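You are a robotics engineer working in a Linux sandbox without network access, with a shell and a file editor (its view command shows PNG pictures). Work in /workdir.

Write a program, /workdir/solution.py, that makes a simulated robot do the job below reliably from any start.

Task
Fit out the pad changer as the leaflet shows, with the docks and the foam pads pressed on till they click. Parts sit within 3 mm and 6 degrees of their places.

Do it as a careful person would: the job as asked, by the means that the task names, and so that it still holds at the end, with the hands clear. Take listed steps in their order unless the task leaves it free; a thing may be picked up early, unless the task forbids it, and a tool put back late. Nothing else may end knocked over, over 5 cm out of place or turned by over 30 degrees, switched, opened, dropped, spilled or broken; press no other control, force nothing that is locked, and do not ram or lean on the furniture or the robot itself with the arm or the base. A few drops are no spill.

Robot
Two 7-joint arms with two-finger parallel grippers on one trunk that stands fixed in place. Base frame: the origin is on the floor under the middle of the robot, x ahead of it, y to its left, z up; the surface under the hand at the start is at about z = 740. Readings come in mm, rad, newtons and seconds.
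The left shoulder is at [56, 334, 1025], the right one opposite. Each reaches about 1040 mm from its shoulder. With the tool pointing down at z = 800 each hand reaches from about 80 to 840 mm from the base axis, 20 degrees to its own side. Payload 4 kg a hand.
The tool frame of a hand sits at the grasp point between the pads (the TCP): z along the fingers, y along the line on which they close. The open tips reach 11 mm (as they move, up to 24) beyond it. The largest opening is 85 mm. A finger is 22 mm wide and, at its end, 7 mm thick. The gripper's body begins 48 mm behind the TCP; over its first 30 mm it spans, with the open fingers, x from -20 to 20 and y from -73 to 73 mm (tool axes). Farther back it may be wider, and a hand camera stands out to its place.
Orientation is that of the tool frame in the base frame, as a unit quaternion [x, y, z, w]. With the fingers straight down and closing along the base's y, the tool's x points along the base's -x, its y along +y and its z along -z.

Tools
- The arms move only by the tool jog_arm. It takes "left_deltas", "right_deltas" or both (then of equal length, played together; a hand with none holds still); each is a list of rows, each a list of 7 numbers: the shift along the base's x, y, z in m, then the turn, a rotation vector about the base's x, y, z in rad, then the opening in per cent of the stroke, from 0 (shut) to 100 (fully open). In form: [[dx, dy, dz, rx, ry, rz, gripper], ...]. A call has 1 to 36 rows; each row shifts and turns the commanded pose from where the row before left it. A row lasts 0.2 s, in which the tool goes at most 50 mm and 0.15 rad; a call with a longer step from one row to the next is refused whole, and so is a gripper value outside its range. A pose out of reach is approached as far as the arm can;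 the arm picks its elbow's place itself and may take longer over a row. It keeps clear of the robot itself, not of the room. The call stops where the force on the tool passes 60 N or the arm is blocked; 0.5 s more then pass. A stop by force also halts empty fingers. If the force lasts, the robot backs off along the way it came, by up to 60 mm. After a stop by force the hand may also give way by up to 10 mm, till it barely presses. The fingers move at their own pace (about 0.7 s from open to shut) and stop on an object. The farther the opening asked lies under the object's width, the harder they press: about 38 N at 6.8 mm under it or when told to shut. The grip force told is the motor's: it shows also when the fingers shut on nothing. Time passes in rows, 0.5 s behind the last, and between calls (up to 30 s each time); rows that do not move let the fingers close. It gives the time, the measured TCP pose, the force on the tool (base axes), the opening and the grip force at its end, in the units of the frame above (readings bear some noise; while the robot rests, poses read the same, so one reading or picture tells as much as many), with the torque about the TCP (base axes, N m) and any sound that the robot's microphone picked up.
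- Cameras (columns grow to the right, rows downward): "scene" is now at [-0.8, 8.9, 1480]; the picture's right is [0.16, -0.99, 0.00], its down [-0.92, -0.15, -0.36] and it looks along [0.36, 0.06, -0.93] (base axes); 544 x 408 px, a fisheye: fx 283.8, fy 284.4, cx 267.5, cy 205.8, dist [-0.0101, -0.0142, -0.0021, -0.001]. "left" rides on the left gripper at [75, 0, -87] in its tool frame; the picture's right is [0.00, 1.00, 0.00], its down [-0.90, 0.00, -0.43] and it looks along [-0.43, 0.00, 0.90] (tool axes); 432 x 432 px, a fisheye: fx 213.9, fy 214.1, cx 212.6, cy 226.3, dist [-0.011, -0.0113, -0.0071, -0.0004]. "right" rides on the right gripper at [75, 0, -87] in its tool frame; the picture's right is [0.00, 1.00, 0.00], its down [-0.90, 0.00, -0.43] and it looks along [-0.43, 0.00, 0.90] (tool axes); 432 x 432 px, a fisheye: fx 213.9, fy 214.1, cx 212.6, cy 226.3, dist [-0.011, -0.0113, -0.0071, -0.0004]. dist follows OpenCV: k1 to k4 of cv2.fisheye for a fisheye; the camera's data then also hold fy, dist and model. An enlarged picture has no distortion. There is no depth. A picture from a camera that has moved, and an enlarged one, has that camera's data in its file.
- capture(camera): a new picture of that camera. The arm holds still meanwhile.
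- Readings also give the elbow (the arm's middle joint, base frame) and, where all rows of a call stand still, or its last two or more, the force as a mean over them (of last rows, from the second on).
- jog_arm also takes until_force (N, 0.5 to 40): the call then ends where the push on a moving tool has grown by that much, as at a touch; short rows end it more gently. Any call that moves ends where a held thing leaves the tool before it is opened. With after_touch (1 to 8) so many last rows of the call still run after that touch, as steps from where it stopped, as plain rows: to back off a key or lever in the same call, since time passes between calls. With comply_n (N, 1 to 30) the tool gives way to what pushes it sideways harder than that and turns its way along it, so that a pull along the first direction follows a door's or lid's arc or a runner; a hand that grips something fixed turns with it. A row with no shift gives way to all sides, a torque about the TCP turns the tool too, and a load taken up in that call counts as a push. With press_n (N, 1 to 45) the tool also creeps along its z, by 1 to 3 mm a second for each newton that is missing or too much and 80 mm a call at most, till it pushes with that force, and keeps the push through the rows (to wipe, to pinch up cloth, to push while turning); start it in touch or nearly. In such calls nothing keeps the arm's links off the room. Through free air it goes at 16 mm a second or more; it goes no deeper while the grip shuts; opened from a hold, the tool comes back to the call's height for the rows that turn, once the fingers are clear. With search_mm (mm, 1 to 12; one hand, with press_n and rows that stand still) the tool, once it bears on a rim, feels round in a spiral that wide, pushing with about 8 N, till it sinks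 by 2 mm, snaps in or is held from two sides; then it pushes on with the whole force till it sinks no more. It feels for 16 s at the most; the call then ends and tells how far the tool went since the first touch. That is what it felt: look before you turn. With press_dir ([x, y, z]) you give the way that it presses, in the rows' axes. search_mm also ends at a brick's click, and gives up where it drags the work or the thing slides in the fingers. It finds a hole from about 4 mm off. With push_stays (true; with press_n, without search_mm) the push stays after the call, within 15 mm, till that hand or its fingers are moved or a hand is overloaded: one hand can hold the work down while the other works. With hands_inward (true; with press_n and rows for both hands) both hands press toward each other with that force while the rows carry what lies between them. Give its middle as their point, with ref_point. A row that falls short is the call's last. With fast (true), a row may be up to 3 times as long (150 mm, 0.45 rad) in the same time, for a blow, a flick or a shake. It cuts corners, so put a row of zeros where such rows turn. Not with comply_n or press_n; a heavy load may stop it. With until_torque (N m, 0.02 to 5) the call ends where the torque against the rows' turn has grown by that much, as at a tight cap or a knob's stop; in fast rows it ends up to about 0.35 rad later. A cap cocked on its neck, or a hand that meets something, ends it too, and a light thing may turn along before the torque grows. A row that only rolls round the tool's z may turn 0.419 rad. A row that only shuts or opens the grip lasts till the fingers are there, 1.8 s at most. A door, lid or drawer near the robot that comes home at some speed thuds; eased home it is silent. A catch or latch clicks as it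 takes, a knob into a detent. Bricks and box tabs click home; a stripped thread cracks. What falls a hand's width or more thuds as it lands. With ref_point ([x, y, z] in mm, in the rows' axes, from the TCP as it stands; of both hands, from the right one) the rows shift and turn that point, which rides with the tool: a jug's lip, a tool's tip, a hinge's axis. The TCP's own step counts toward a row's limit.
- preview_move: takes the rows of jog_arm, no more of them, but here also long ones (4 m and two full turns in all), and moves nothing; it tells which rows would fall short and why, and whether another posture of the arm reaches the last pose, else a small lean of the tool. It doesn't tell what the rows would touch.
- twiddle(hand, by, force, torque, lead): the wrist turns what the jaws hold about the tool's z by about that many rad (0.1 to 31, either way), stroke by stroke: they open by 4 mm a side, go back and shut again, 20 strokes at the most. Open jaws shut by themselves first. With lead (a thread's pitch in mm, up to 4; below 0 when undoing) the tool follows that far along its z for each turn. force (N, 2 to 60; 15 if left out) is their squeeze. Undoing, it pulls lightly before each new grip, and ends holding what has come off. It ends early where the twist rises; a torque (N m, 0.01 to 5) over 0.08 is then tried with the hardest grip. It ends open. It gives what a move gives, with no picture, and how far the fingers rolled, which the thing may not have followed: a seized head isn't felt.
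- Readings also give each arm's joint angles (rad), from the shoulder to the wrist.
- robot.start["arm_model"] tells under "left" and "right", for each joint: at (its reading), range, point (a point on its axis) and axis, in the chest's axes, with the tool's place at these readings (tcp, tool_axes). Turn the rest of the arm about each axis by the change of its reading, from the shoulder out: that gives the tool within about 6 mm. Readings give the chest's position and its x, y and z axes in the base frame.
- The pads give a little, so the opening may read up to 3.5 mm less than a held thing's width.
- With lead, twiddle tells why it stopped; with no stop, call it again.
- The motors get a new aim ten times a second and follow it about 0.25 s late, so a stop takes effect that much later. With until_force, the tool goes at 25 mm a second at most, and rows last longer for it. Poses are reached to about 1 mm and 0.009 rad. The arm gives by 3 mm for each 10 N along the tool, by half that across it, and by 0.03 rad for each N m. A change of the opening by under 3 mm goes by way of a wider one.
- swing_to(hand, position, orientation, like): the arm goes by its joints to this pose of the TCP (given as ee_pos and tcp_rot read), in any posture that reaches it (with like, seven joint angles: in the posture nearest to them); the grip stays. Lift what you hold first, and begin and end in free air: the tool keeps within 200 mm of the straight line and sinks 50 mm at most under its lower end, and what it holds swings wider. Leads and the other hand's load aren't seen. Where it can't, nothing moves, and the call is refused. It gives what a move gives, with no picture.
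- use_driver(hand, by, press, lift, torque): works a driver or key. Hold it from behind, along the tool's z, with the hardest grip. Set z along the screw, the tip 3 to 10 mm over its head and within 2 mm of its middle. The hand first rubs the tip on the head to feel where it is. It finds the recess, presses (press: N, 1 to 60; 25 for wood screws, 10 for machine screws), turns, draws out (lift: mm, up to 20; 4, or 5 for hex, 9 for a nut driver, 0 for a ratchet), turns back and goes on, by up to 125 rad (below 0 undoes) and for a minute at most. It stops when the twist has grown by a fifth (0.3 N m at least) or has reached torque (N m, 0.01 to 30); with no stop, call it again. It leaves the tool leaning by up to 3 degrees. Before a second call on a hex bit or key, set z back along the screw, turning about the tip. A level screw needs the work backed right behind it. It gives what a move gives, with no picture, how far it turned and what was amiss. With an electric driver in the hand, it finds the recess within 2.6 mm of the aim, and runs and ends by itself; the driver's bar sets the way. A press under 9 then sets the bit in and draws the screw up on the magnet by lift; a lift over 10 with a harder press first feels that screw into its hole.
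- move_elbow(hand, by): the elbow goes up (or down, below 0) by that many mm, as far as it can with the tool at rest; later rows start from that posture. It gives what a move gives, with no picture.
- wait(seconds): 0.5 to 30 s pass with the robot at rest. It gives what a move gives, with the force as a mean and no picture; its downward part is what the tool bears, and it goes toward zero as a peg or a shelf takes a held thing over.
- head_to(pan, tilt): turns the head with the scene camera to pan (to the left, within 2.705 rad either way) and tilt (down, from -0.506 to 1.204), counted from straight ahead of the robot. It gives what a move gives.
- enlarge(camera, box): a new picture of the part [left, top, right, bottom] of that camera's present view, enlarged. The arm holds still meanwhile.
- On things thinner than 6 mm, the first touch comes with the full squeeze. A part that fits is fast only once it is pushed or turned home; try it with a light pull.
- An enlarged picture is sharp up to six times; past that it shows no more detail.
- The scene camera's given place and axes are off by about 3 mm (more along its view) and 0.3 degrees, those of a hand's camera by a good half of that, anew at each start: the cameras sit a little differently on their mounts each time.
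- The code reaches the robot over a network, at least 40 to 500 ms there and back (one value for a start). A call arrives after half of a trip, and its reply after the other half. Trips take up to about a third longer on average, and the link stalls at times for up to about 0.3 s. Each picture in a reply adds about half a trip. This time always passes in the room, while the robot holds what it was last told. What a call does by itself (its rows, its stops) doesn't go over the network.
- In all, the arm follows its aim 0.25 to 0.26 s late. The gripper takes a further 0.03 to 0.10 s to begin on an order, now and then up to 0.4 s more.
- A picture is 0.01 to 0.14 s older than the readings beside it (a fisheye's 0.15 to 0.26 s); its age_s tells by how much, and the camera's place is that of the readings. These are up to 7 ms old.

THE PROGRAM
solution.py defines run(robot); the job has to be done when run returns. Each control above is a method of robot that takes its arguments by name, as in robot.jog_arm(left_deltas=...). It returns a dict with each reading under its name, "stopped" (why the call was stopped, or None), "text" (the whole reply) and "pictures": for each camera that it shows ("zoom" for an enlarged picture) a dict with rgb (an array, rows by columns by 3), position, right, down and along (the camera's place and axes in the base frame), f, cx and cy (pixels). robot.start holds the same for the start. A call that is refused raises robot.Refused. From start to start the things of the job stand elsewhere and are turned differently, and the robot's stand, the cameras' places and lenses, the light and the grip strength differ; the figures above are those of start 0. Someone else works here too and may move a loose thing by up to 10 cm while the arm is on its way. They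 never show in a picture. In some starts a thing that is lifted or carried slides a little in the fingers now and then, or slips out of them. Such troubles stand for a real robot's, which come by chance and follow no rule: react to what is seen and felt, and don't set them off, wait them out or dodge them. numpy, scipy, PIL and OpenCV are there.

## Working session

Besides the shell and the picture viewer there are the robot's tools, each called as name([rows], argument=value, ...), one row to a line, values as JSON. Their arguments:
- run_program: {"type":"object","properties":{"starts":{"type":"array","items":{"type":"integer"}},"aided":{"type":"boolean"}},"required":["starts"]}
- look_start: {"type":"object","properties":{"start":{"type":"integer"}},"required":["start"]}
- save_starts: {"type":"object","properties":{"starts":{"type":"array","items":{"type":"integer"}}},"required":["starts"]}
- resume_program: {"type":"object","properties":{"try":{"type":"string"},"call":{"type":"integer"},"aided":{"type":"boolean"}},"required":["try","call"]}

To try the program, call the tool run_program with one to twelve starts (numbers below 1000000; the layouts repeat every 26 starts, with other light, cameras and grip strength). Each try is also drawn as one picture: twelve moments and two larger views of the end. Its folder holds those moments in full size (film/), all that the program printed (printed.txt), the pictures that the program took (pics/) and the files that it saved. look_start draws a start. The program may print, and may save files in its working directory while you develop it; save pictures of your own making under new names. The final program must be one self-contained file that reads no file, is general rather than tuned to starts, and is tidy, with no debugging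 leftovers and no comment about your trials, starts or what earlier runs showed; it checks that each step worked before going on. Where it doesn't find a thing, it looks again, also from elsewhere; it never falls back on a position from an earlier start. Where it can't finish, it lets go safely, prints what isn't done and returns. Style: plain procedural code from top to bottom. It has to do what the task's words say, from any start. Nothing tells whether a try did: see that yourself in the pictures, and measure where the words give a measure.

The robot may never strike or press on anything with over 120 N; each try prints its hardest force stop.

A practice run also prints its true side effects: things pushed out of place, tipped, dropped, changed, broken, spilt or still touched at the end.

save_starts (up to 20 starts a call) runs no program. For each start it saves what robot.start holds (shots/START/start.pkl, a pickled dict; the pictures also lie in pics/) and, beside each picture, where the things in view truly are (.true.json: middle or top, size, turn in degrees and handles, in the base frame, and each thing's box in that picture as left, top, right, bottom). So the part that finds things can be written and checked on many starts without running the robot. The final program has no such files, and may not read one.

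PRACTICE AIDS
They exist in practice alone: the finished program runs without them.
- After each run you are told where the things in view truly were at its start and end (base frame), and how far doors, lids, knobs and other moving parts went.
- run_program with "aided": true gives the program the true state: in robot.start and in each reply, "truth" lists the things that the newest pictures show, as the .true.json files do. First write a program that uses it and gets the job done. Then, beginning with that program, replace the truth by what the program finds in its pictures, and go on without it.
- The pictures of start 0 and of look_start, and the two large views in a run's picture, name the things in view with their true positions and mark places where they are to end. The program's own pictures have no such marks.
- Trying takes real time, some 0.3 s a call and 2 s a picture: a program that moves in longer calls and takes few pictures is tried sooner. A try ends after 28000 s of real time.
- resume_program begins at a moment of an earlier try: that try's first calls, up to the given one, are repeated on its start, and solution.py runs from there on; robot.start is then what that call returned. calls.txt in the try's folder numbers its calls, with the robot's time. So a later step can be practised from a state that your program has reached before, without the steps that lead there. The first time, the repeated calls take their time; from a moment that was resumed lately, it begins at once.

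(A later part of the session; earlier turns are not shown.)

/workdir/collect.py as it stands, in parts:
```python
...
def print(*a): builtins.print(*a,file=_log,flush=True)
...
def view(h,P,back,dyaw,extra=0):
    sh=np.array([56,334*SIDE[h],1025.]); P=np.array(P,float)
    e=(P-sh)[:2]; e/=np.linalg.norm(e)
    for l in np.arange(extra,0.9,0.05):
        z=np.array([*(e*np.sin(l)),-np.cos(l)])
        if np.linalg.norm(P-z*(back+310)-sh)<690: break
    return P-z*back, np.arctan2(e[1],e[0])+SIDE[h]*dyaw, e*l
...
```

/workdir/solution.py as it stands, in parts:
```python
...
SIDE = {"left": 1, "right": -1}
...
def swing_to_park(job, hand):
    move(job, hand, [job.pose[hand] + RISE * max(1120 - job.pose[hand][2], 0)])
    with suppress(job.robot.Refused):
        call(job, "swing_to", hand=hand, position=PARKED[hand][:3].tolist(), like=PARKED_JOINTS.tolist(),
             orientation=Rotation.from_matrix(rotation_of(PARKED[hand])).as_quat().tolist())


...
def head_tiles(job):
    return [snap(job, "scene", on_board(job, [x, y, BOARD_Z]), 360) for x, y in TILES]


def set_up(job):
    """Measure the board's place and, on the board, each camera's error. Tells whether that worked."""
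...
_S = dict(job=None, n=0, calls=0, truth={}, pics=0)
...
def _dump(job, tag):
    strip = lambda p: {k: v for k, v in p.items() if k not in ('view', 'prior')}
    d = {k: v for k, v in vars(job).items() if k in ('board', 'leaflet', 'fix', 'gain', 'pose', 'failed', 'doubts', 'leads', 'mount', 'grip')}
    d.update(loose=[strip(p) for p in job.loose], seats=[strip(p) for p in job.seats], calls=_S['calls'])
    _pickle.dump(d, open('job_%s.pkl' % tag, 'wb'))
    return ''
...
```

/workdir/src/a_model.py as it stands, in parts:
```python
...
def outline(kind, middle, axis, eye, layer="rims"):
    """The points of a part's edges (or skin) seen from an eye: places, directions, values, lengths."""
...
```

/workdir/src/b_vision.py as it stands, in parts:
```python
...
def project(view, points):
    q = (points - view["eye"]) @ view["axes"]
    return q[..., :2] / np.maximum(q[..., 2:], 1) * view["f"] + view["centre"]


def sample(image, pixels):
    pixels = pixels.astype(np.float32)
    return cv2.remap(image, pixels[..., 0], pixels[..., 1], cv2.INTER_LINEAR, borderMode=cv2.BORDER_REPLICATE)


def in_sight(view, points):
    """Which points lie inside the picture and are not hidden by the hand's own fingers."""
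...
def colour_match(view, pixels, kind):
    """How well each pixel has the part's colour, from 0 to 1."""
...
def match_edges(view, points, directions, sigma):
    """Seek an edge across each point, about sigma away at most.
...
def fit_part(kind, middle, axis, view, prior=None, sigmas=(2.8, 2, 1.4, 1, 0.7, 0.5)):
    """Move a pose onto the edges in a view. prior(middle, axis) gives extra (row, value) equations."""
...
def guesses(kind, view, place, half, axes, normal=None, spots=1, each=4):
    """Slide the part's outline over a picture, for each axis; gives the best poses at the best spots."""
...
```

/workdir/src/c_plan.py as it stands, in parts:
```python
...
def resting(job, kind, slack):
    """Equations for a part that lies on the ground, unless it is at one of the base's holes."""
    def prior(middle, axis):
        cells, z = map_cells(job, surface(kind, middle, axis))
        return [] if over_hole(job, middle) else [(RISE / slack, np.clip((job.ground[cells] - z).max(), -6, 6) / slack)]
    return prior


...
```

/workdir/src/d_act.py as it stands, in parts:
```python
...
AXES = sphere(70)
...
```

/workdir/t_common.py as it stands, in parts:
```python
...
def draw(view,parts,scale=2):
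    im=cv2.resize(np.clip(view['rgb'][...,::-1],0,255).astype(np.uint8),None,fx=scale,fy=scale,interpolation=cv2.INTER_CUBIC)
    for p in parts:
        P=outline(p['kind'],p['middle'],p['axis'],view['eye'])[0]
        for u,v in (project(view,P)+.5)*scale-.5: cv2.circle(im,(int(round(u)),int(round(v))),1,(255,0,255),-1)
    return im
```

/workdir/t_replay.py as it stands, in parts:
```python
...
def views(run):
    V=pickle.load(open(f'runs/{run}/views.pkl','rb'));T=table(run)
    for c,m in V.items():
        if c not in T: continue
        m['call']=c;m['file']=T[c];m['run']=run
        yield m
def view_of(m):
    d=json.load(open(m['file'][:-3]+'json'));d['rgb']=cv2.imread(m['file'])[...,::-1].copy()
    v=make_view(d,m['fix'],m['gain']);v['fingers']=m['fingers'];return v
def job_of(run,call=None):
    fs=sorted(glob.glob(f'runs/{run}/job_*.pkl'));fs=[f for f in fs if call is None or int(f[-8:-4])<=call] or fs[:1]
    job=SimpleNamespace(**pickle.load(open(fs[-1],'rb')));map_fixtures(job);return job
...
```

```bash
cd /workdir; cat src/z_dev.py; cat brief.py pics_of.py t_replay.py t_common.py show.py; ls runs; ls runs/013_start8 | head -30
```

```text
# ---- practice-only logging
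import time as _time, traceback as _tb, pickle as _pickle, os as _os
np.set_printoptions(precision=2, suppress=True, linewidth=250)
_L = open('log.txt', 'w', buffering=1)
_C = open('cmd.txt', 'w', buffering=1)
_S = dict(job=None, n=0, calls=0, truth={}, pics=0)
def log(*a):
    t = _S['job'].now.get('time', 0) if _S['job'] else 0
    print('%4d %6.1f' % (_S['calls'], t), *a, file=_L)
def _p(part):
    if not part: return str(part)
    s = '%s %s t%d' % (part['kind'], part['middle'].round(1), angle(part['axis'], UP))
    if 'score' in part: s += ' s%.2f' % part['score']
    T = [t for t in _S['truth'].values() if t['name'].replace('spot ', '').replace('backing ', '') == part['kind']]
    if T:
        t = min(T, key=lambda t: np.linalg.norm(part['middle'] - t['centre']))
        s += ' err %s T%d' % ((part['middle'] - t['centre']).round(1), t['tilt'])
    return s
def _wrap(name, after=None, before=None):
    f = globals()[name]
    def g(*a, **k):
        if before: log(name, '>', before(*a, **k))
        t0 = _time.process_time()
        r = f(*a, **k)
        if after: log(name, '< (%.1fs)' % (_time.process_time() - t0), after(r, *a, **k))
        return r
    globals()[name] = g
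_call = call
def call(job, control, **k):
    _S['job'] = job
    r = _call(job, control, **k)
    _S['calls'] += 1
    if r.get('truth') and r.get('pictures'):
        T = r['truth']['things'] if isinstance(r['truth'], dict) and 'things' in r['truth'] else r['truth']
        if isinstance(T, dict): T = [t for v in T.values() for t in (v['things'] if isinstance(v, dict) else v)]
        _S['truth'] = {i: t for i, t in enumerate(T) if 'centre' in t and 'tilt' in t}
    if control in ('jog_arm', 'swing_to'):
        h = k.get('hand') or ('left' if 'left_deltas' in k else 'right')
        if control == 'swing_to': _S['cmd' + h] = np.array(k['position'], float)
        elif r['stopped']: _S['cmd' + h] = None
        elif _S.get('cmd' + h) is not None: _S['cmd' + h] = _S['cmd' + h] + np.array(k[h + '_deltas'])[:, :3].sum(0) * 1000
        if _S.get('cmd' + h) is not None: print(h, len(k.get(h + '_deltas', [])), *job.pose[h].round(2), *(job.pose[h][:3] - _S['cmd' + h]).round(2), file=_C)
        heard = [l for l in r['text'].split('\n') if 'heard' in l or 'short' in l or 'felt' in l or 'search' in l]
        log('   ', control[:3], h[0], len(k.get(h + '_deltas', [])), {a: b for a, b in k.items() if a in ('until_force', 'press_n')} or '', job.pose[h].round(2),
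            'F', np.round(r[h + '_wrist_force']), 'gap', r[h + '_finger_gap'], (r['stopped'] or '').replace('the force on the tool changed by as much as was asked; the commanded pose now', '..'), *[x[:200] for x in heard])
    return r
def _save(part, tag):
    if not part: return ''
    view = part['view']; _S['n'] += 1
    im = np.clip(view['rgb'][..., ::-1], 0, 255).astype(np.uint8).copy()
    for u, v in project(view, outline(part['kind'], part['middle'], part['axis'], view['eye'])[0]):
        cv2.circle(im, (int(round(u)), int(round(v))), 1, (255, 0, 255), -1)
    cv2.imwrite('fit_%03d_%s.jpg' % (_S['n'], tag), im)
    return '#%d' % _S['n']
def _dump(job, tag):
    strip = lambda p: {k: v for k, v in p.items() if k not in ('view', 'prior')}
    d = {k: v for k, v in vars(job).items() if k in ('board', 'leaflet', 'fix', 'gain', 'pose', 'failed', 'doubts', 'leads', 'mount', 'grip')}
    d.update(loose=[strip(p) for p in job.loose], seats=[strip(p) for p in job.seats], calls=_S['calls'])
    _pickle.dump(d, open('job_%s.pkl' % tag, 'wb'))
    return ''
def _plan(plan, job, part, seat):
    _dump(job, '%04d' % _S['calls'])
    if not plan: return 'NONE'
    return '%s c%.1f slant %d pick %s end %s %s' % (plan['hand'], plan['cost'], np.degrees(np.arctan2(plan['hold'].axis[0], -plan['hold'].axis[2])) if abs(plan['hold'].axis[1]) < .5 else 999, plan['pick'], plan['end'],
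        '' if plan['goal'] is seat else 'STAGE %s %s' % (plan['goal']['middle'].round(), plan['goal']['axis']))
_seen = set()
def _survey(r, job):
    new = [p for p in job.loose if tuple(p['middle']) not in _seen]
    _seen.update(tuple(p['middle']) for p in new)
    return 'filled %d loose %d' % (sum(s['filled'] for s in job.seats), len(job.loose)) + ''.join('\n          + ' + _p(p) for p in new)
_wrap('fit_fixture', lambda r, *a, **k: '%s fix %s %s share %.2f' % (r[0], r[1][:3], r[1][3:] * 1000, r[2]))
_wrap('set_up', lambda r, job: (r, job.gain, job.leaflet))
_wrap('survey', _survey)
_wrap('hunt', lambda r, job, kind: _survey(r, job), lambda job, kind: kind)
_wrap('pick_out', lambda r, kind, *a, **k: _p(r) + ' ' + _save(r, 'look'))
_measure_hold = measure_hold
def measure_hold(job, hand, hold):
    m0, a0 = hold.middle, hold.axis
    _measure_hold(job, hand, hold)
    m, a = held_pose(job, hand, hold); _views[_S['calls']]['hold'] = (hold.kind, (m0, a0))
    _pickle.dump(_views, open('views.pkl', 'wb'))
    log('measure_hold < ()', 'UNSEEN' if hold.middle is m0 else 'moved %s by %.1f deg  %s' % (hold.middle - m0, angle(a0, hold.axis), _p(dict(kind=hold.kind, middle=m, axis=a))))
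_wrap('recheck', lambda r, job, seat: (r, seat['filled']), lambda job, seat: seat['kind'])
_wrap('look_closely', lambda r, *a: r)
_wrap('choose', _plan)
_can_follow = can_follow
def can_follow(*a):
    r = _can_follow(*a); _S['calls'] += 1
    if not r: log('cannot follow')
    return r
_snap, _views, _pick_out = snap, {}, pick_out
def snap(job, camera, place, size):
    v = _snap(job, camera, place, size); v['call'] = _S['calls']
    _views[_S['calls']] = dict(camera=camera, fix=job.fix[camera], gain=job.gain[camera], fingers=v['fingers'], place=place, truth=list(_S['truth'].values()))
    _pickle.dump(_views, open('views.pkl', 'wb'))
    return v
def pick_out(kind, view, place, half, axes=AXES, expected=(), prior=None):
    _views[view['call']]['pick'] = (kind, place, half, axes, list(expected), prior and prior.__qualname__.split('.')[0])
    _pickle.dump(_views, open('views.pkl', 'wb'))
    return _pick_out(kind, view, place, half, axes, expected, prior)
_wrap('work_on', None, lambda job, part, seat: '======== %s -> hole %d try %d' % (_p(part), seat['hole'], seat['tries']))
_wrap('grasp', lambda r, *a: r)
_wrap('bring', lambda r, *a, **k: r)
_wrap('push_home', lambda r, job, hand, hold, seat: (r, 'off', held_pose(job, hand, hold)[0] - seat['middle'], 'click', job.clicked))
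_wrap('is_seated', lambda r, *a: r)
_wrap('set_down', None, lambda *a, **k: '')
_fit_part = fit_part
def fit_part(kind, middle, axis, view, prior=None, *a, **k):
    r = _fit_part(kind, middle, axis, view, prior, *a, **k)
    if prior and prior.__name__ == 'on_axis': log('seat', _p(r), r['middle'] - middle, _save(r, 'seat'))
    return r
_run = run
def run(robot):
    try:
        _run(robot)
    except Exception:
        log(_tb.format_exc()); print(_tb.format_exc()[-600:])
    log('END cpu %.0f' % _time.process_time())
import sys,re
# one line per go at a seat
for run in sys.argv[1:]:
    print('##',run);line=''
    for l in open(f'runs/{run}/log.txt'):
        w=l.split()
        if len(w)<3: continue
        if not w[0].isdigit():
            if w[0]=='+' and started: line+=' +'+' '.join(l.split()[1:])[:60]
            elif w[0]!='+': print(l.rstrip()[:200])
            continue
        n,name=w[0],w[2];rest=l.split(')',1)[-1].strip()
        if name=='swi': started=globals().get('started',False)
        if name=='work_on':
            started=True;print(line);m=re.search(r'== (\w+ \w+) \[(.*?)\] (t\d+).*hole (\d) try (\d+)',l);line='%s %s %s h%s/%s:'%(n,m[1],m[3],m[4],m[5])
        elif name=='choose': line+=' '+('NONE' if 'NONE' in l else rest[0].upper()+re.search(r'c([\d.]+)',rest)[1]+'/'+re.search(r'slant (-?\d+)',rest)[1]+('*STAGE' if 'STAGE' in l else ''))
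        elif name=='cannot': line+=' x'
        elif name=='pick_out': m=re.search(r' (t\d+) s(\S+).*(#\d+)',l);line+=' (%s)'%('none' if not m else m[1]+' '+m[2][1:]+m[3])
        elif name=='grasp': line+=' G' if 'True' in l else ' GRASPFAIL'
        elif name=='measure_hold':
            m=re.search(r'moved \[(.*?)\] by (\S+)',l);line+=' UNSEEN' if not m else ' m%.0f/%.0f'%(sum(float(x)**2 for x in m[1].split())**.5,float(m[2]))
        elif name=='bring' and 'False' in l: line+=' BRINGFAIL'
        elif name=='push_home': line+=' P' +('' if 'True_' in l or '(True' in l else 'FAIL')+('c' if l.strip().endswith('True)') else '')
        elif name=='jog' and 'press_n' in l: line+=' srch'
        elif name=='jog' and 'stopped' in l and '..' not in l: line+=' STOP@'+n
        elif name=='seat': m=re.search(r' (t\d+) s(\S+).*(#\d+)',l);line+=' seat(%s %s%s)'%(m[1],m[2][1:],m[3])
        elif name=='is_seated': line+=' OK' if 'True' in l else ' NOTSEATED'
        elif name=='recheck' and w[3]=='>': line+=' RECHECK'
        elif name=='look_closely' and 'False' in l: line+=' NOTTHERE'
        elif name=='set_down': line+=' setdown'
        elif name=='hunt' and w[3]=='>': line+=' HUNT'
        elif name=='survey': line+=' |'+re.search(r'filled (\d+)',l)[1]+'+'+re.search(r'loose (\d+)',l)[1]
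        elif name=='END': line+='\n'+l.strip()
    print(line);started=False
import sys,glob,re,os
# map call number -> picture file
def table(run):
    out={};files=sorted(glob.glob(f'runs/{run}/pics/*_zoom.png'),key=lambda f:int(os.path.basename(f).split('_')[0]))
    calls=[int(l.split()[0]) for l in open(f'runs/{run}/calls.txt') if 'enlarge' in l]
    return dict(zip(calls,files))
if __name__=='__main__':
    from mont import mont
    T=table(sys.argv[1]);fs=[T[int(c)] if c.isdigit() else glob.glob(f'runs/{sys.argv[1]}/fit_{int(c[1:]):03d}_*')[0] for c in sys.argv[4:]]
    mont(fs,'v/m.png',int(sys.argv[2]),float(sys.argv[3]))
from t_common import *
import t_common,json
from pics_of import table
def views(run):
    V=pickle.load(open(f'runs/{run}/views.pkl','rb'));T=table(run)
    for c,m in V.items():
        if c not in T: continue
        m['call']=c;m['file']=T[c];m['run']=run
        yield m
def view_of(m):
    d=json.load(open(m['file'][:-3]+'json'));d['rgb']=cv2.imread(m['file'])[...,::-1].copy()
    v=make_view(d,m['fix'],m['gain']);v['fingers']=m['fingers'];return v
def job_of(run,call=None):
    fs=sorted(glob.glob(f'runs/{run}/job_*.pkl'));fs=[f for f in fs if call is None or int(f[-8:-4])<=call] or fs[:1]
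    job=SimpleNamespace(**pickle.load(open(fs[-1],'rb')));map_fixtures(job);return job
def nearest(m,kind,place):
    T=[t for t in m['truth'] if (kind is None and kind_of(t) in SHAPES) or kind_of(t)==kind]
    return min(T,key=lambda t:np.linalg.norm(place-t['centre'])) if T else None
def cases(runs):
    for run in runs:
        job=job_of(run)
        for m in views(run):
            if m['camera']=='scene': continue
            if 'hold' in m: yield 'hold',m['hold'][0],m,job
            elif 'pick' in m: yield 'look',m['pick'][0],m,job
            else:
                s=[s for s in job.seats if np.linalg.norm(s['middle']-m['place'])<.1]
                if s: yield 'seat',s[0]['kind'],m,job
def replay(what,kind,m,job):
    v=view_of(m);t_common.snap=lambda *a:v;h=m['camera']
    job.pose[h]=pose_of(m['fingers'][0],m['fingers'][1],0)
    if what=='hold':
        r=new_hold(kind,*m['hold'][1],0,0,0);measure_hold(job,h,r);mid,ax=held_pose(job,h,r)
        return dict(kind=kind,middle=mid,axis=ax,score=score_part(kind,mid,ax,v),view=v)
    if what=='look':
        k,place,half,axes,expected,_=m['pick']
        return pick_out(kind,v,place,half,axes,expected,resting(job,kind,3))
    seat=[s for s in job.seats if np.linalg.norm(s['middle']-m['place'])<.1][0]
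    on_axis=lambda middle,_:[(row, row[:3] @ (seat["middle"] - middle)) for row in np.eye(6)[:2]]
    return fit_part(kind,seat['middle'],UP,v,on_axis,(1.5,1,.7,.5))
if __name__=='__main__':
    whats,kinds=sys.argv[1].split(','),sys.argv[2].split(',');ims=[]
    for what,kind,m,job in cases(sys.argv[3:]):
        if what in whats and any(k in kind for k in kinds):
            t=nearest(m,kind,m['place'])
            if t is None or np.linalg.norm(m['place']-t['centre'])>40: continue
            p=replay(what,kind,m,job)
            if p is None: print(m['run'],m['call'],what,kind,'NONE');continue
            print(m['run'],'%4d'%m['call'],what,'%-11s s%.2f'%(kind,p['score']),(p['middle']-t['centre']).round(1),'t%d T%d'%(angle(p['axis'],UP),t['tilt']),'view %d'%angle(p['axis'],unit(p['view']['eye']-p['middle'])))
            ims.append(draw(p['view'],[p],1))
    pickle.dump(ims,open('/tmp/ims.pkl','wb'))
import pickle,sys,time,os,glob
exec(''.join(open(f).read() for f in sorted(glob.glob('/workdir/src/[a-y]_*.py'))))
from mont import mont
np.set_printoptions(precision=2,suppress=True,linewidth=200)
STARTS=(1,2,3,4,6,8,9,10)
def kind_of(t): return t['name'].replace('spot ','').replace('backing ','')
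def load(s):
    D=pickle.load(open(f'data/{s}.pkl','rb'))
    B=np.array([t for t in D['truth'] if 'base' in t['name']][0]['centre'])+[0,0,9]
    fix={};gain={}
    st=np.append(B,0)
    for h in('left','right','scene'):
        views=[make_view(p,np.zeros(6),1) for p in (D['base'][h] if h!='scene' else D['head'])]
        st,fix[h],sc=fit_fixture(board_outline(),st,[1,1,.1,1e-4] if h=='left' else [1e-3,1e-3,1e-3,1e-5],views,(2,.004) if h!='scene' else (4,.006))
        gain[h]=colour_gain(views,st)
    D['B'],D['fix'],D['gain']=st[:3],fix,gain
    job=SimpleNamespace(board=st,leaflet=None,loose=[],seats=[])
    D['view']=lambda p,h:make_view(p,fix[h],gain[h])
    return D,job
def draw(view,parts,scale=2):
    im=cv2.resize(np.clip(view['rgb'][...,::-1],0,255).astype(np.uint8),None,fx=scale,fy=scale,interpolation=cv2.INTER_CUBIC)
    for p in parts:
        P=outline(p['kind'],p['middle'],p['axis'],view['eye'])[0]
        for u,v in (project(view,P)+.5)*scale-.5: cv2.circle(im,(int(round(u)),int(round(v))),1,(255,0,255),-1)
    return im
import pickle,sys
from mont import mont
ims=pickle.load(open('/tmp/ims.pkl','rb'))
mont([ims[int(i)] for i in sys.argv[3:]],'v/m.png',int(sys.argv[1]),float(sys.argv[2]))
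002_start1
003_start0
004_start0
005_start0
006_start2
006_start8
007_start1
007_start10
007_start2
007_start3
007_start4
007_start6
007_start8
007_start9
008_start1
008_start3
008_start6
008_start9
009_start0
010_start4
011_start4
012_start10
012_start3
012_start4
012_start6
013_start1
013_start2
013_start8
013_start9
calls.txt
cmd.txt
film
film.png
fit_001_look.jpg
fit_002_look.jpg
fit_003_look.jpg
fit_004_look.jpg
fit_005_look.jpg
fit_006_look.jpg
fit_007_look.jpg
fit_008_seat.jpg
fit_009_look.jpg
fit_010_look.jpg
fit_011_look.jpg
fit_012_look.jpg
fit_013_look.jpg
fit_014_look.jpg
job_0040.pkl
job_0043.pkl
job_0062.pkl
job_0076.pkl
job_0087.pkl
job_0099.pkl
job_0102.pkl
job_0122.pkl
job_0176.pkl
job_0259.pkl
job_0270.pkl
job_0282.pkl
```

```bash
cd /workdir; sed -n 1,80p runs/013_start8/log.txt | cut -c1-260
```

```text
   1    1.9     jog l 6  [ 494.5   461.4  1121.3     6.28    0.      0.  ] F [-1.  0. -0.] gap 85.2 
   2   15.1     swi l 0  [ 270.1  340.3 1150.4    1.5   -0.    -0. ] F [-0. -1.  0.] gap 85.2 
   3   17.0     jog r 6  [ 537.6  -80.5 1120.     0.     0.     0. ] F [0. 0. 0.] gap 85.2 
   4   20.3     swi r 0  [ 269.7 -340.5 1149.4   -1.5    0.    -0. ] F [-0. -1.  0.] gap 85.2 
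   7   21.6 fit_fixture < (0.0s) [594.31  52.76 767.86  -0.01] fix [-0. -0. -0.] [ 0. -0.  0.] share 0.66
   8   21.6 fit_fixture < (0.0s) [801.52  51.49 739.87  -0.05] fix [0. 0. 0.] [-0. -0.  0.] share 0.65
   9   29.8     jog l 16  [553.8   24.9  910.     0.12   0.28   0.19] F [-0.  0. -0.] gap 85.2 
  11   34.5     jog l 18  [607.8   93.9  910.8    1.51  -0.09  -0.29] F [-1.  0. -0.] gap 85.2 
  13   39.3     jog l 18  [530.8   86.8  899.6    3.02   0.45  -0.23] F [ 0. -0.  0.] gap 85.2 
  15   44.1     jog l 18  [ 270.3  340.  1148.9    1.5    0.    -0. ] F [-0.  0. -1.] gap 85.2 
  15   44.1 fit_fixture < (0.2s) [590.18  54.97 766.85  -0.  ] fix [ 0.26  1.02 -0.94] [-0.05 -1.28  1.46] share 0.79
  16   49.1     jog r 17  [542.2   79.4  907.5    0.03   0.3   -0.16] F [-1. -0.  0.] gap 85.2 
  18   53.8     jog r 18  [601.4    6.   911.2   -1.37  -0.05   0.33] F [-0.  0. -1.] gap 85.2 
  20   58.4     jog r 17  [530.7   12.   898.6   -2.88   0.41   0.3 ] F [-0.  0.  1.] gap 85.2 
  22   63.0     jog r 17  [ 271.2 -337.7 1148.5   -1.5   -0.    -0. ] F [-0. -0.  0.] gap 85.2 
  22   63.0 fit_fixture < (0.2s) [590.05  54.98 766.91  -0.  ] fix [0.42 1.18 1.57] [-2.66 -0.71 -0.07] share 0.86
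  30   63.0 fit_fixture < (0.6s) [590.05  54.98 766.91  -0.  ] fix [-1.76 -2.09 -1.77] [-5.12 -1.85 -4.55] share 0.87
  31   63.0 fit_fixture < (0.0s) [796.88  53.63 738.92  -0.05] fix [-1.76 -2.09 -1.77] [-5.12 -1.85 -4.55] share 0.65
  31   63.0 set_up < (7.2s) (np.True_, {'scene': array([0.85, 0.86, 0.85]), 'right': array([0.89, 0.99, 1.05]), 'left': array([0.71, 0.76, 0.8 ])}, array([796.88,  53.63, 738.92,  -0.05]))
  39   63.0 survey < (56.1s) filled 0 loose 12
          + purple pad [ 581.4 -326.5  759.8] t3 s0.79 err [-0.6  0.5 -0.2] T0
          + large plate [497.3 318.4 759.9] t1 s0.74 err [ 1.3  0.4 -1.1] T0
          + blue pad [ 551.6 -164.8  759.6] t2 s0.74 err [-0.4  0.2 -0.4] T0
          + tall dock [736.1 333.2 774.9] t0 s0.73 err [ 1.1  0.2 -1.1] T0
          + small plate [669.3 276.5 769.8] t0 s0.72 err [ 1.3  0.5 -1.2] T0
          + green pad [ 655.9 -163.9  760.1] t3 s0.70 err [-1.1  0.1  0.1] T0
          + large plate [779.9 426.2 759.8] t1 s0.70 err [ 0.9  0.2 -1.2] T0
          + short dock [707.7 162.1 763.8] t0 s0.69 err [ 0.7  0.1 -1.2] T0
          + short dock [697.5 483.3 752.9] t89 s0.61 err [ 0.5  0.3 -1.1] T90
          + tall dock [447.2 391.4 752.8] t90 s0.61 err [ 0.2  0.4 -1.2] T90
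          + small plate [ 484.1 -280.3  754. ] t64 s0.67 err [ 0.1 -0.3 -0. ] T63
          + red pad [ 773.5 -247.5  759.2] t135 s0.39 err [-1.5  0.5  2.2] T23
  39   63.0 work_on > ======== short dock [697.5 483.3 752.9] t89 s0.61 err [ 0.5  0.3 -1.1] T90 -> hole 0 try 1
  40   63.0 choose < (9.0s) left c17.0 slant -96 pick [697.23 487.45 768.66   1.64  -0.01   0.11] end [405.02  -0.57 768.6    1.57   0.     0.1 ] STAGE [405.  -5. 753.] [0. 1. 0.]
  41  106.6     jog l 16  [694.7  488.2  843.5    1.63  -0.01   0.11] F [-0.  0.  1.] gap 40.8 
  42  106.6 pick_out < (1.1s) short dock [697.7 484.6 751.1] t88 s0.69 err [ 0.7  1.6 -2.9] T90 #1
  42  106.6 look_closely < (1.2s) True
  43  106.6 choose < (8.2s) left c15.5 slant -96 pick [697.54 488.18 769.88   1.62  -0.01   0.13] end [405.02  -0.88 771.58   1.57   0.     0.1 ] STAGE [405.  -5. 753.] [0. 1. 0.]
  44  118.1     jog l 4  [698.   487.5  844.7    1.62  -0.     0.13] F [0. 1. 0.] gap 40.8 
  45  122.5     jog l 18 {'until_force': 4} [699.3  488.5  770.8    1.61  -0.01   0.13] F [-0.  1.  0.] gap 40.8 
  46  123.6     jog l 1  [699.3  488.6  770.     1.61  -0.01   0.13] F [-0.  0.  1.] gap 27.6 
  46  123.6 grasp < (0.0s) True
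  46  123.6 set_down > 
  47  130.2     jog l 29  [404.9   -1.7  792.5    1.57   0.     0.11] F [ 0. -0.  0.] gap 27.6 
  48  132.2     jog l 14 {'until_force': 3} [404.5   -0.9  770.2    1.57   0.     0.11] F [ 0. -0.  1.] gap 27.6 stopped in row 6 (left hand): .. lies on the row's line, as far along as the tool got
  49  133.3     jog l 1  [404.6   -0.   770.1    1.57   0.     0.11] F [-0. -1. -1.] gap 40.9 
  50  135.3     jog l 6  [405.    -0.7  845.7    1.57   0.     0.11] F [-1.  0.  1.] gap 40.9 
  51  135.3 pick_out < (1.0s) short dock [407.1  -4.8 750.9] t89 s0.70 err [ 0.1  1.2 -3.1] T90 #2
  51  135.3 look_closely < (1.1s) True
  52  140.4     jog l 14  [ 269.7  341.2 1149.9    1.5    0.     0. ] F [ 0. -0.  0.] gap 40.4 
  53  141.3     jog l 1  [ 269.8  341.1 1149.9    1.5    0.     0. ] F [-0. -0.  0.] gap 40.4 
  54  145.2     swi l 0  [ 270.2  340.  1150.6    1.5    0.    -0. ] F [ 0.  0. -1.] gap 40.4 
  62  145.2 pick_out < (1.3s) None 
  62  145.2 pick_out < (1.3s) red pad [ 774.6 -248.   755.9] t25 s0.74 err [-0.4  0.  -1.1] T23 #3
  62  145.2 pick_out < (1.1s) None 
  62  145.2 survey < (16.5s) filled 0 loose 12
          + red pad [ 774.6 -248.   755.9] t25 s0.74 err [-0.4  0.  -1.1] T23
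          + short dock [506.1 313.1 766.5] t34 s0.32 err [-200.9  151.1    1.5] T0
  62  145.2 work_on > ======== short dock [506.1 313.1 766.5] t34 s0.32 err [-200.9  151.1    1.5] T0 -> hole 0 try 2
  62  145.2 choose < (11.9s) NONE
  63  179.4     jog l 11  [504.9  314.7  916.6    1.56   0.     0.  ] F [ 0. -0.  1.] gap 85.1 
  64  179.4 pick_out < (1.4s) None 
  64  179.4 look_closely < (1.4s) False
  65  184.2     jog l 11  [ 270.9   337.7  1149.1     1.51    0.      0.01] F [ 1. -1. -1.] gap 85.1 
  73  184.2 pick_out < (1.2s) None 
  73  184.2 pick_out < (1.0s) None 
  73  184.2 survey < (12.7s) filled 0 loose 12
          + short dock [693.3 322.4 768.9] t150 s0.32 err [-13.7 160.4   3.9] T0
  73  184.2 work_on > ======== short dock [693.3 322.4 768.9] t150 s0.32 err [-13.7 160.4   3.9] T0 -> hole 0 try 3
  76  184.2 choose < (13.0s) left c35.2 slant 156 pick [688.89 326.98 785.69   4.07   0.27  -0.24] end [416.47   6.54 760.36   0.79  -0.81  -0.81] STAGE [405.  -5. 753.] [-0.71 -0.71  0.  ]
  77  219.3     jog l 24  [666.4  343.3  855.9    4.06   0.27  -0.24] F [-0. -0. -0.] gap 40.0 
  78  219.3 pick_out < (2.2s) short dock [702.3 341.5 786.9] t160 s0.40 err [ -4.7 179.5  21.9] T0 #4
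  78  219.3 look_closely < (2.3s) False
  79  227.6     jog l 24  [ 270.3  340.1 1149.3    1.5    0.    -0. ] F [1. 1. 0.] gap 40.0 
  87  227.6 pick_out < (1.6s) None 
  87  227.6 pick_out < (1.3s) None 
  87  227.6 survey < (13.8s) filled 0 loose 12
          + short dock [706.1 188.1 767.8] t159 s0.31 err [-0.9 26.1  2.8] T0
  87  227.6 work_on > ======== short dock [706.1 188.1 767.8] t159 s0.31 err [-0.9 26.1  2.8] T0 -> hole 0 try 4
  87  227.6 choose < (13.3s) NONE
```

```bash
cd /workdir; python3 pics_of.py 013_start8 4 0.7 55 56 57 58 59 60 61 62
```

```text
(no output)
```

View /workdir/v/m.png

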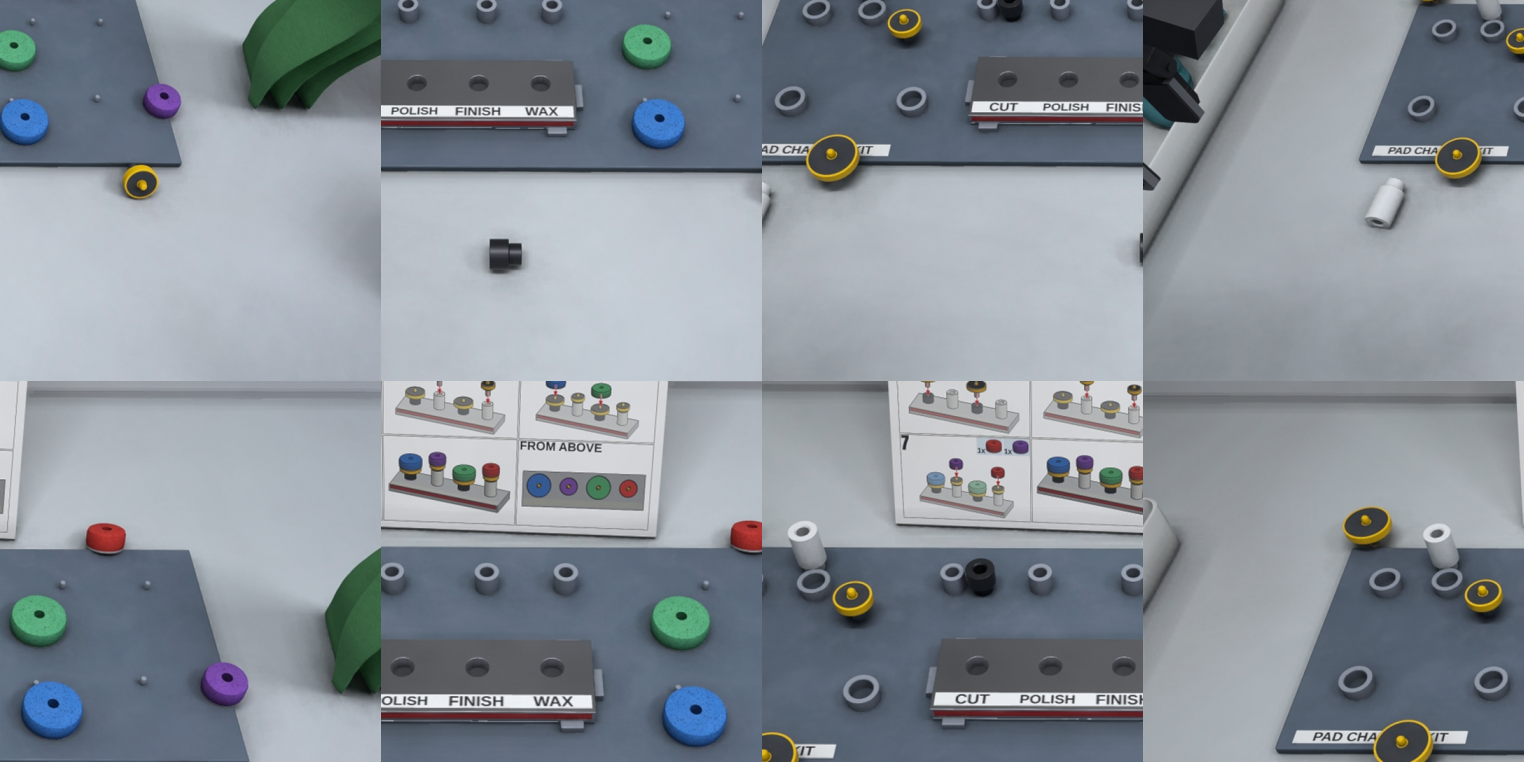

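```bash
cd /workdir; cat > t_x.py <<'E'
from t_replay import *
run='013_start8'
V={m['call']:m for m in views(run)}
job=job_of(run,62)
v=view_of(V[56])
def breakdown(kind,middle,axis,view):
    points, directions, weights, lengths = outline(kind, middle, axis, view["eye"])
    across, _, fit, shown = match_edges(view, points, directions, 0.5)
    weights = weights * lengths
    ways = (across @ view["axes"][:, :2] @ [np.cos(np.arange(6) * np.pi / 6), np.sin(np.arange(6) * np.pi / 6)]) ** 4
    shares = (fit * shown * weights) @ ways / np.maximum((shown * weights) @ ways, 0.5 * weights @ ways)
    edges = np.sqrt(shares.mean() * shares.min())
    skin, _, coloured, _ = outline(kind, middle, axis, view["eye"], "skin")
    seen = in_sight(view, skin)
    pixels = project(view, skin)
    wrong = abs(colour_match(view, pixels[None], kind)[0] - coloured)
    scale = view["f"] / np.linalg.norm(middle - view["eye"])
    inner = seen & (cdist(pixels, project(view, points)).min(1) > 1.2 * scale + 3)
    clutter = np.clip(sample(view["busy"], pixels[None])[0, inner] / 8 - 1, 0, 3).sum() / (inner.sum() + 3)
    print('edges',edges,shares,'wrong',wrong[seen].mean(),'clutter',clutter,inner.sum(), 'val',cv2.cvtColor(sample(view["rgb"], pixels[None]), cv2.COLOR_RGB2HSV)[0,:,2].round())
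p=fit_part('short dock',np.array([407.1,-4.8,753]),np.array([0,1.,0]),v,resting(job,'short dock',1.5))
print(p['middle'],p['axis'],p['score'])
breakdown('short dock',p['middle'],p['axis'],v)
im=draw(v,[p],4);c=(project(v,p['middle'])*4).astype(int)
raw=draw(v,[],4)
cv2.imwrite('v/m.png',np.hstack([im[c[1]-200:c[1]+200,c[0]-200:c[0]+200],raw[c[1]-200:c[1]+200,c[0]-200:c[0]+200]]))
for ps in guesses('short dock',v,np.array([407.1,-4.8,753]),(25,25),AXES):
    for m,a in ps:
        q=fit_part('short dock',m,a,v,resting(job,'short dock',1.5));print(m,a,q['middle'],q['axis'],q['score'])
E
OMP_NUM_THREADS=1 python3 t_x.py
```

```text
[407.06  -6.12 752.88] [-0.01  1.    0.01] 0.2044268926294248
edges 0.6008539376181501 [0.79 0.78 0.59 0.53 0.59 0.78] wrong 0.43600454815288087 clutter 0.35782848358154296 22 val [104. 107. 107.  89.  97.  99. 103.  41.  37. 110.  57.  40.  36.  49.  90.  92. 113. 118. 122. 118. 101.  95.  86.  79.  79.  81.  81.  81.  78.  77.  80. 101.  61.  38.  37.  72. 117.  62.  61.
  42.  37.  37.  56. 101.  60.  38.  38.  70. 111.  53.  59.  41.  38.  37.  56. 100.  61.  38.  38.  70. 112.  55.  61.  42.  37.  38.  56.]
[400.15  -4.83 749.45] [ 0.76 -0.17  0.62] [397.92  -5.3  756.08] [ 0.72 -0.12  0.68] 0.04080319736453858
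[405.94  -7.41 752.43] [0.91 0.12 0.39] [405.86  -8.16 753.42] [0.89 0.28 0.35] 0.03226394725200625
[407.1   -3.5  752.99] [-0.85 -0.4  -0.33] [404.48  -3.12 756.74] [-0.87 -0.39 -0.3 ] 0.05593795657209074
[404.78  -6.11 751.83] [-0.87  0.11 -0.48] [401.57  -6.07 758.  ] [-0.91  0.04 -0.42] 0.043930434098322466
```

View /workdir/v/m.png

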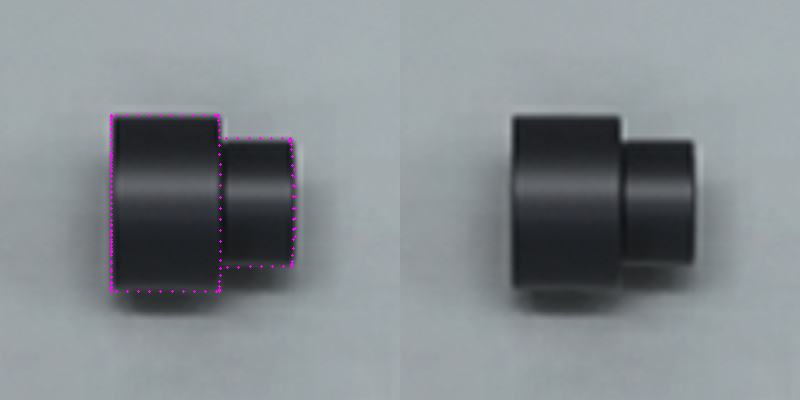

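```bash
cd /workdir; cat t_head.py; cat t_hand.py | head -40; ls data; for r in runs/*; do [ -f $r/views.pkl ] && echo -n "$r "; done; python3 brief.py 013_start8 | cut -c1-220; df -h /workdir | tail -1; nproc
```

```text
from t_common import *
def lowest(kind,middle,axis):
    P=surface(kind,middle,axis);return P[P[:,2].argmin()]
def resting(kind,z,slack=3):
    def prior(m,a):
        low=lowest(kind,m,a)
        return [(np.array([0,0,1.,0,0,0])/slack,(z-low[2])/slack)]
    return prior
AX=sphere(70)
for s in map(int,sys.argv[1:]):
    D=load(s);B=D['B'];V=[make_view(p,D['fix']['scene']) for p in D['head']]
    found=[];t0=time.time()
    for k in SHAPES:
        t1=time.time()
        for v,dy in zip(V,(-360,-120,120,360)):
            for poses in guesses(k,v,B+[30,dy,-8],(220,135),AX,UP,spots=4):
                p=best_fit(k,poses,v,resting(k,745,4));p['v']=v
                found.append(p)
    print(s,'time %.1f'%(time.time()-t0))
    T=[t for t in D['truth'] if 'changer' not in t['name']]
    for k in SHAPES:
        line=''
        for p in sorted([p for p in found if p['kind']==k],key=lambda p:-p['score'])[:6]:
            t=min(T,key=lambda t:np.linalg.norm(p['middle']-t['centre']));d=np.linalg.norm(p['middle']-t['centre'])
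            if d<15 and kind_of(t)==k: line+=' [%.2f d%.0f t%d/%d]'%(p['score'],d,angle(p['axis'],UP),t['tilt'])
            else: line+=' %.2f%s'%(p['score'],'('+kind_of(t)+')' if d<15 else '')
        print('  %-12s'%k,line)
    mont([draw(v,[p for p in found if p['v'] is v and p['score']>.25],1.4) for v in V[::-1]],f'v/h{s}.png',2)
from t_common import *
for s in map(int,sys.argv[1:]):
    D,job=load(s);map_fixtures(job);job.mirages=[];job.failed=[];job.pose=dict(PARKED)
    job.seats=[dict(kind=kind, hole=hole, height=height, depth=depth, clicks=clicks, axis=UP, step=step, filled=False, tries=0,middle=on_board(job,[*HOLES[hole],height])) for step, row in enumerate(STEPS) for kind, hole, height, depth, clicks in row]
    V=[D['view'](p,'scene') for p in D['head']]
    vl=D['view'](D['leaflet'],'scene')
    st=spot_fixture(leaflet_outline(),vl,D['B']+[220,0,-28],np.array([70,120]))
    job.leaflet=fit_fixture(leaflet_outline(),st,[20,20,.1,.1],[vl],sigmas=(6,4,3,2,1.5))[0];map_fixtures(job)
    import t_common;t_common.head_tiles=lambda job:V
    t0=time.time();survey(job);t1=time.time();n=len(job.loose);survey(job);print('start',s,'survey %.1f %.1f'%(t1-t0,time.time()-t1),n,len(job.loose))
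    for t,h,pics in D['parts']:
        k=kind_of(t);c=np.array(t['centre'])
        p=min([p for p in job.loose if p['kind']==k],key=lambda p:np.linalg.norm(p['middle']-c),default=None)
        line='%-12s t%3d '%(k,t['tilt'])
        if p is None: print(line,'MISSING');continue
        line+='head %.2f %s %3d |'%(p['score'],np.round(p['middle']-c).astype(int),angle(p['axis'],UP))
        for pic in pics:
            q=pick_out(k,D['view'](pic,h),p['middle'],30,expected=[(p['middle'],p['axis'])],prior=resting(job,k,3))
            line+=' %.2f %s %3d |'%(q['score'],np.round(q['middle']-c,1),angle(q['axis'],UP)) if q else ' NONE |'
        if q is None or np.linalg.norm(p['middle']-c)>4 or np.linalg.norm(q['middle']-c)>1.5 or t['tilt']>0 or angle(q['axis'],UP)>3: print(line)
1.pkl
10.pkl
2.pkl
3.pkl
4.pkl
6.pkl
8.pkl
9.pkl
job1.pkl
job10.pkl
job2.pkl
job3.pkl
job4.pkl
job6.pkl
job8.pkl
job9.pkl
runs/012_start10 runs/012_start3 runs/012_start4 runs/012_start6 runs/013_start1 runs/013_start2 runs/013_start8 runs/013_start9 ## 013_start8
 |0+12
39 short dock t89 h0/1: L17.0/-96*STAGE (t88 .69#1) L15.5/-96*STAGE G setdown (t89 .70#2) (none) (t25 .74#3) (none) |0+12 +red pad [ 774.6 -248. 755.9] t25 s0.74 err [-0.4 0. -1.1] T2 +short dock [506.1 313.1 766.5] t34 
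62 short dock t34 h0/2: NONE (none) NOTTHERE (none) (none) |0+12 +short dock [693.3 322.4 768.9] t150 s0.32 err [-13.7 160.4 3
73 short dock t150 h0/3: L35.2/156*STAGE (t160 .40#4) NOTTHERE (none) (none) |0+12 +short dock [706.1 188.1 767.8] t159 s0.31 err [-0.9 26.1 2.8
87 short dock t159 h0/4: NONE (t0 .71#5) NOTTHERE (none) (none) |0+12 +short dock [801.8 430.4 755.1] t55 s0.31 err [ 94.8 268.4 -9
98 short dock t0 h2/1: L5.9/0 (t1 .71#6) L3.7/0 G (t1 .60#7) m2/2 Pc seat(t1 .74#8) OK |1+11
122 short dock t55 h0/5: NONE (none) NOTTHERE (none) (none) |1+10 HUNT +short dock [675.6 278.5 766.6] t27 s0.48 err [ 77.6 256.5 -4
176 short dock t27 h0/6: NONE (t27 .36#9) NOTTHERE (none) (none) |1+10 HUNT (none) (none) |1+11 +short dock [508.3 314.8 764.3] t63 s0.31 err [-89.7 292.8 -6
259 short dock t63 h0/11: NONE (none) NOTTHERE (none) (none) |1+11 +short dock [801.8 430.5 755.1] t55 s0.32 err [203.8 408.5 -1
270 short dock t55 h0/12: NONE (none) NOTTHERE (none) (none) |1+11 +short dock [566.4 376.3 766.3] t40 s0.32 err [-31.6 354.3 -4
281 short dock t40 h0/13: L7.0/24 (t153 .42#10) NOTTHERE (none) (none) |1+10 HUNT +short dock [709.6 -57.5 766.2] t170 s0.45 err [111.6 -79.5 -
331 short dock t170 h0/14: L31.4/-119*STAGE (none) NOTTHERE (none) (none) |1+10 HUNT +short dock [675.4 278.2 766.8] t26 s0.47 err [ 77.4 256.2 -4
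389 short dock t26 h0/15: NONE (t20 .47#11) L8.5/24 (t157 .45#12) L28.1/-119*STAGE (t172 .46#13) L24.9/-119*STAGE (t12 .43#14) NOTTHERE
403 1075.5 END cpu 568
/dev/vda        252G  2.6G   79G   4% /
2
```

```bash
cd /workdir; cat src/[a-z]_*.py > solution.py; cat >> solution.py <<'E'

def fit_out(job):
    for hand in SIDE:
        swing_to_park(job, hand)
    ok = set_up(job)
    _S['T'] = []
    views = head_tiles(job)
    _dump(job, '0000')
    print('ok', ok, job.board.round(1))
    job.seats = []
E
python3 -c "import ast;ast.parse(open('solution.py').read())"
```

```text
(no output)
```

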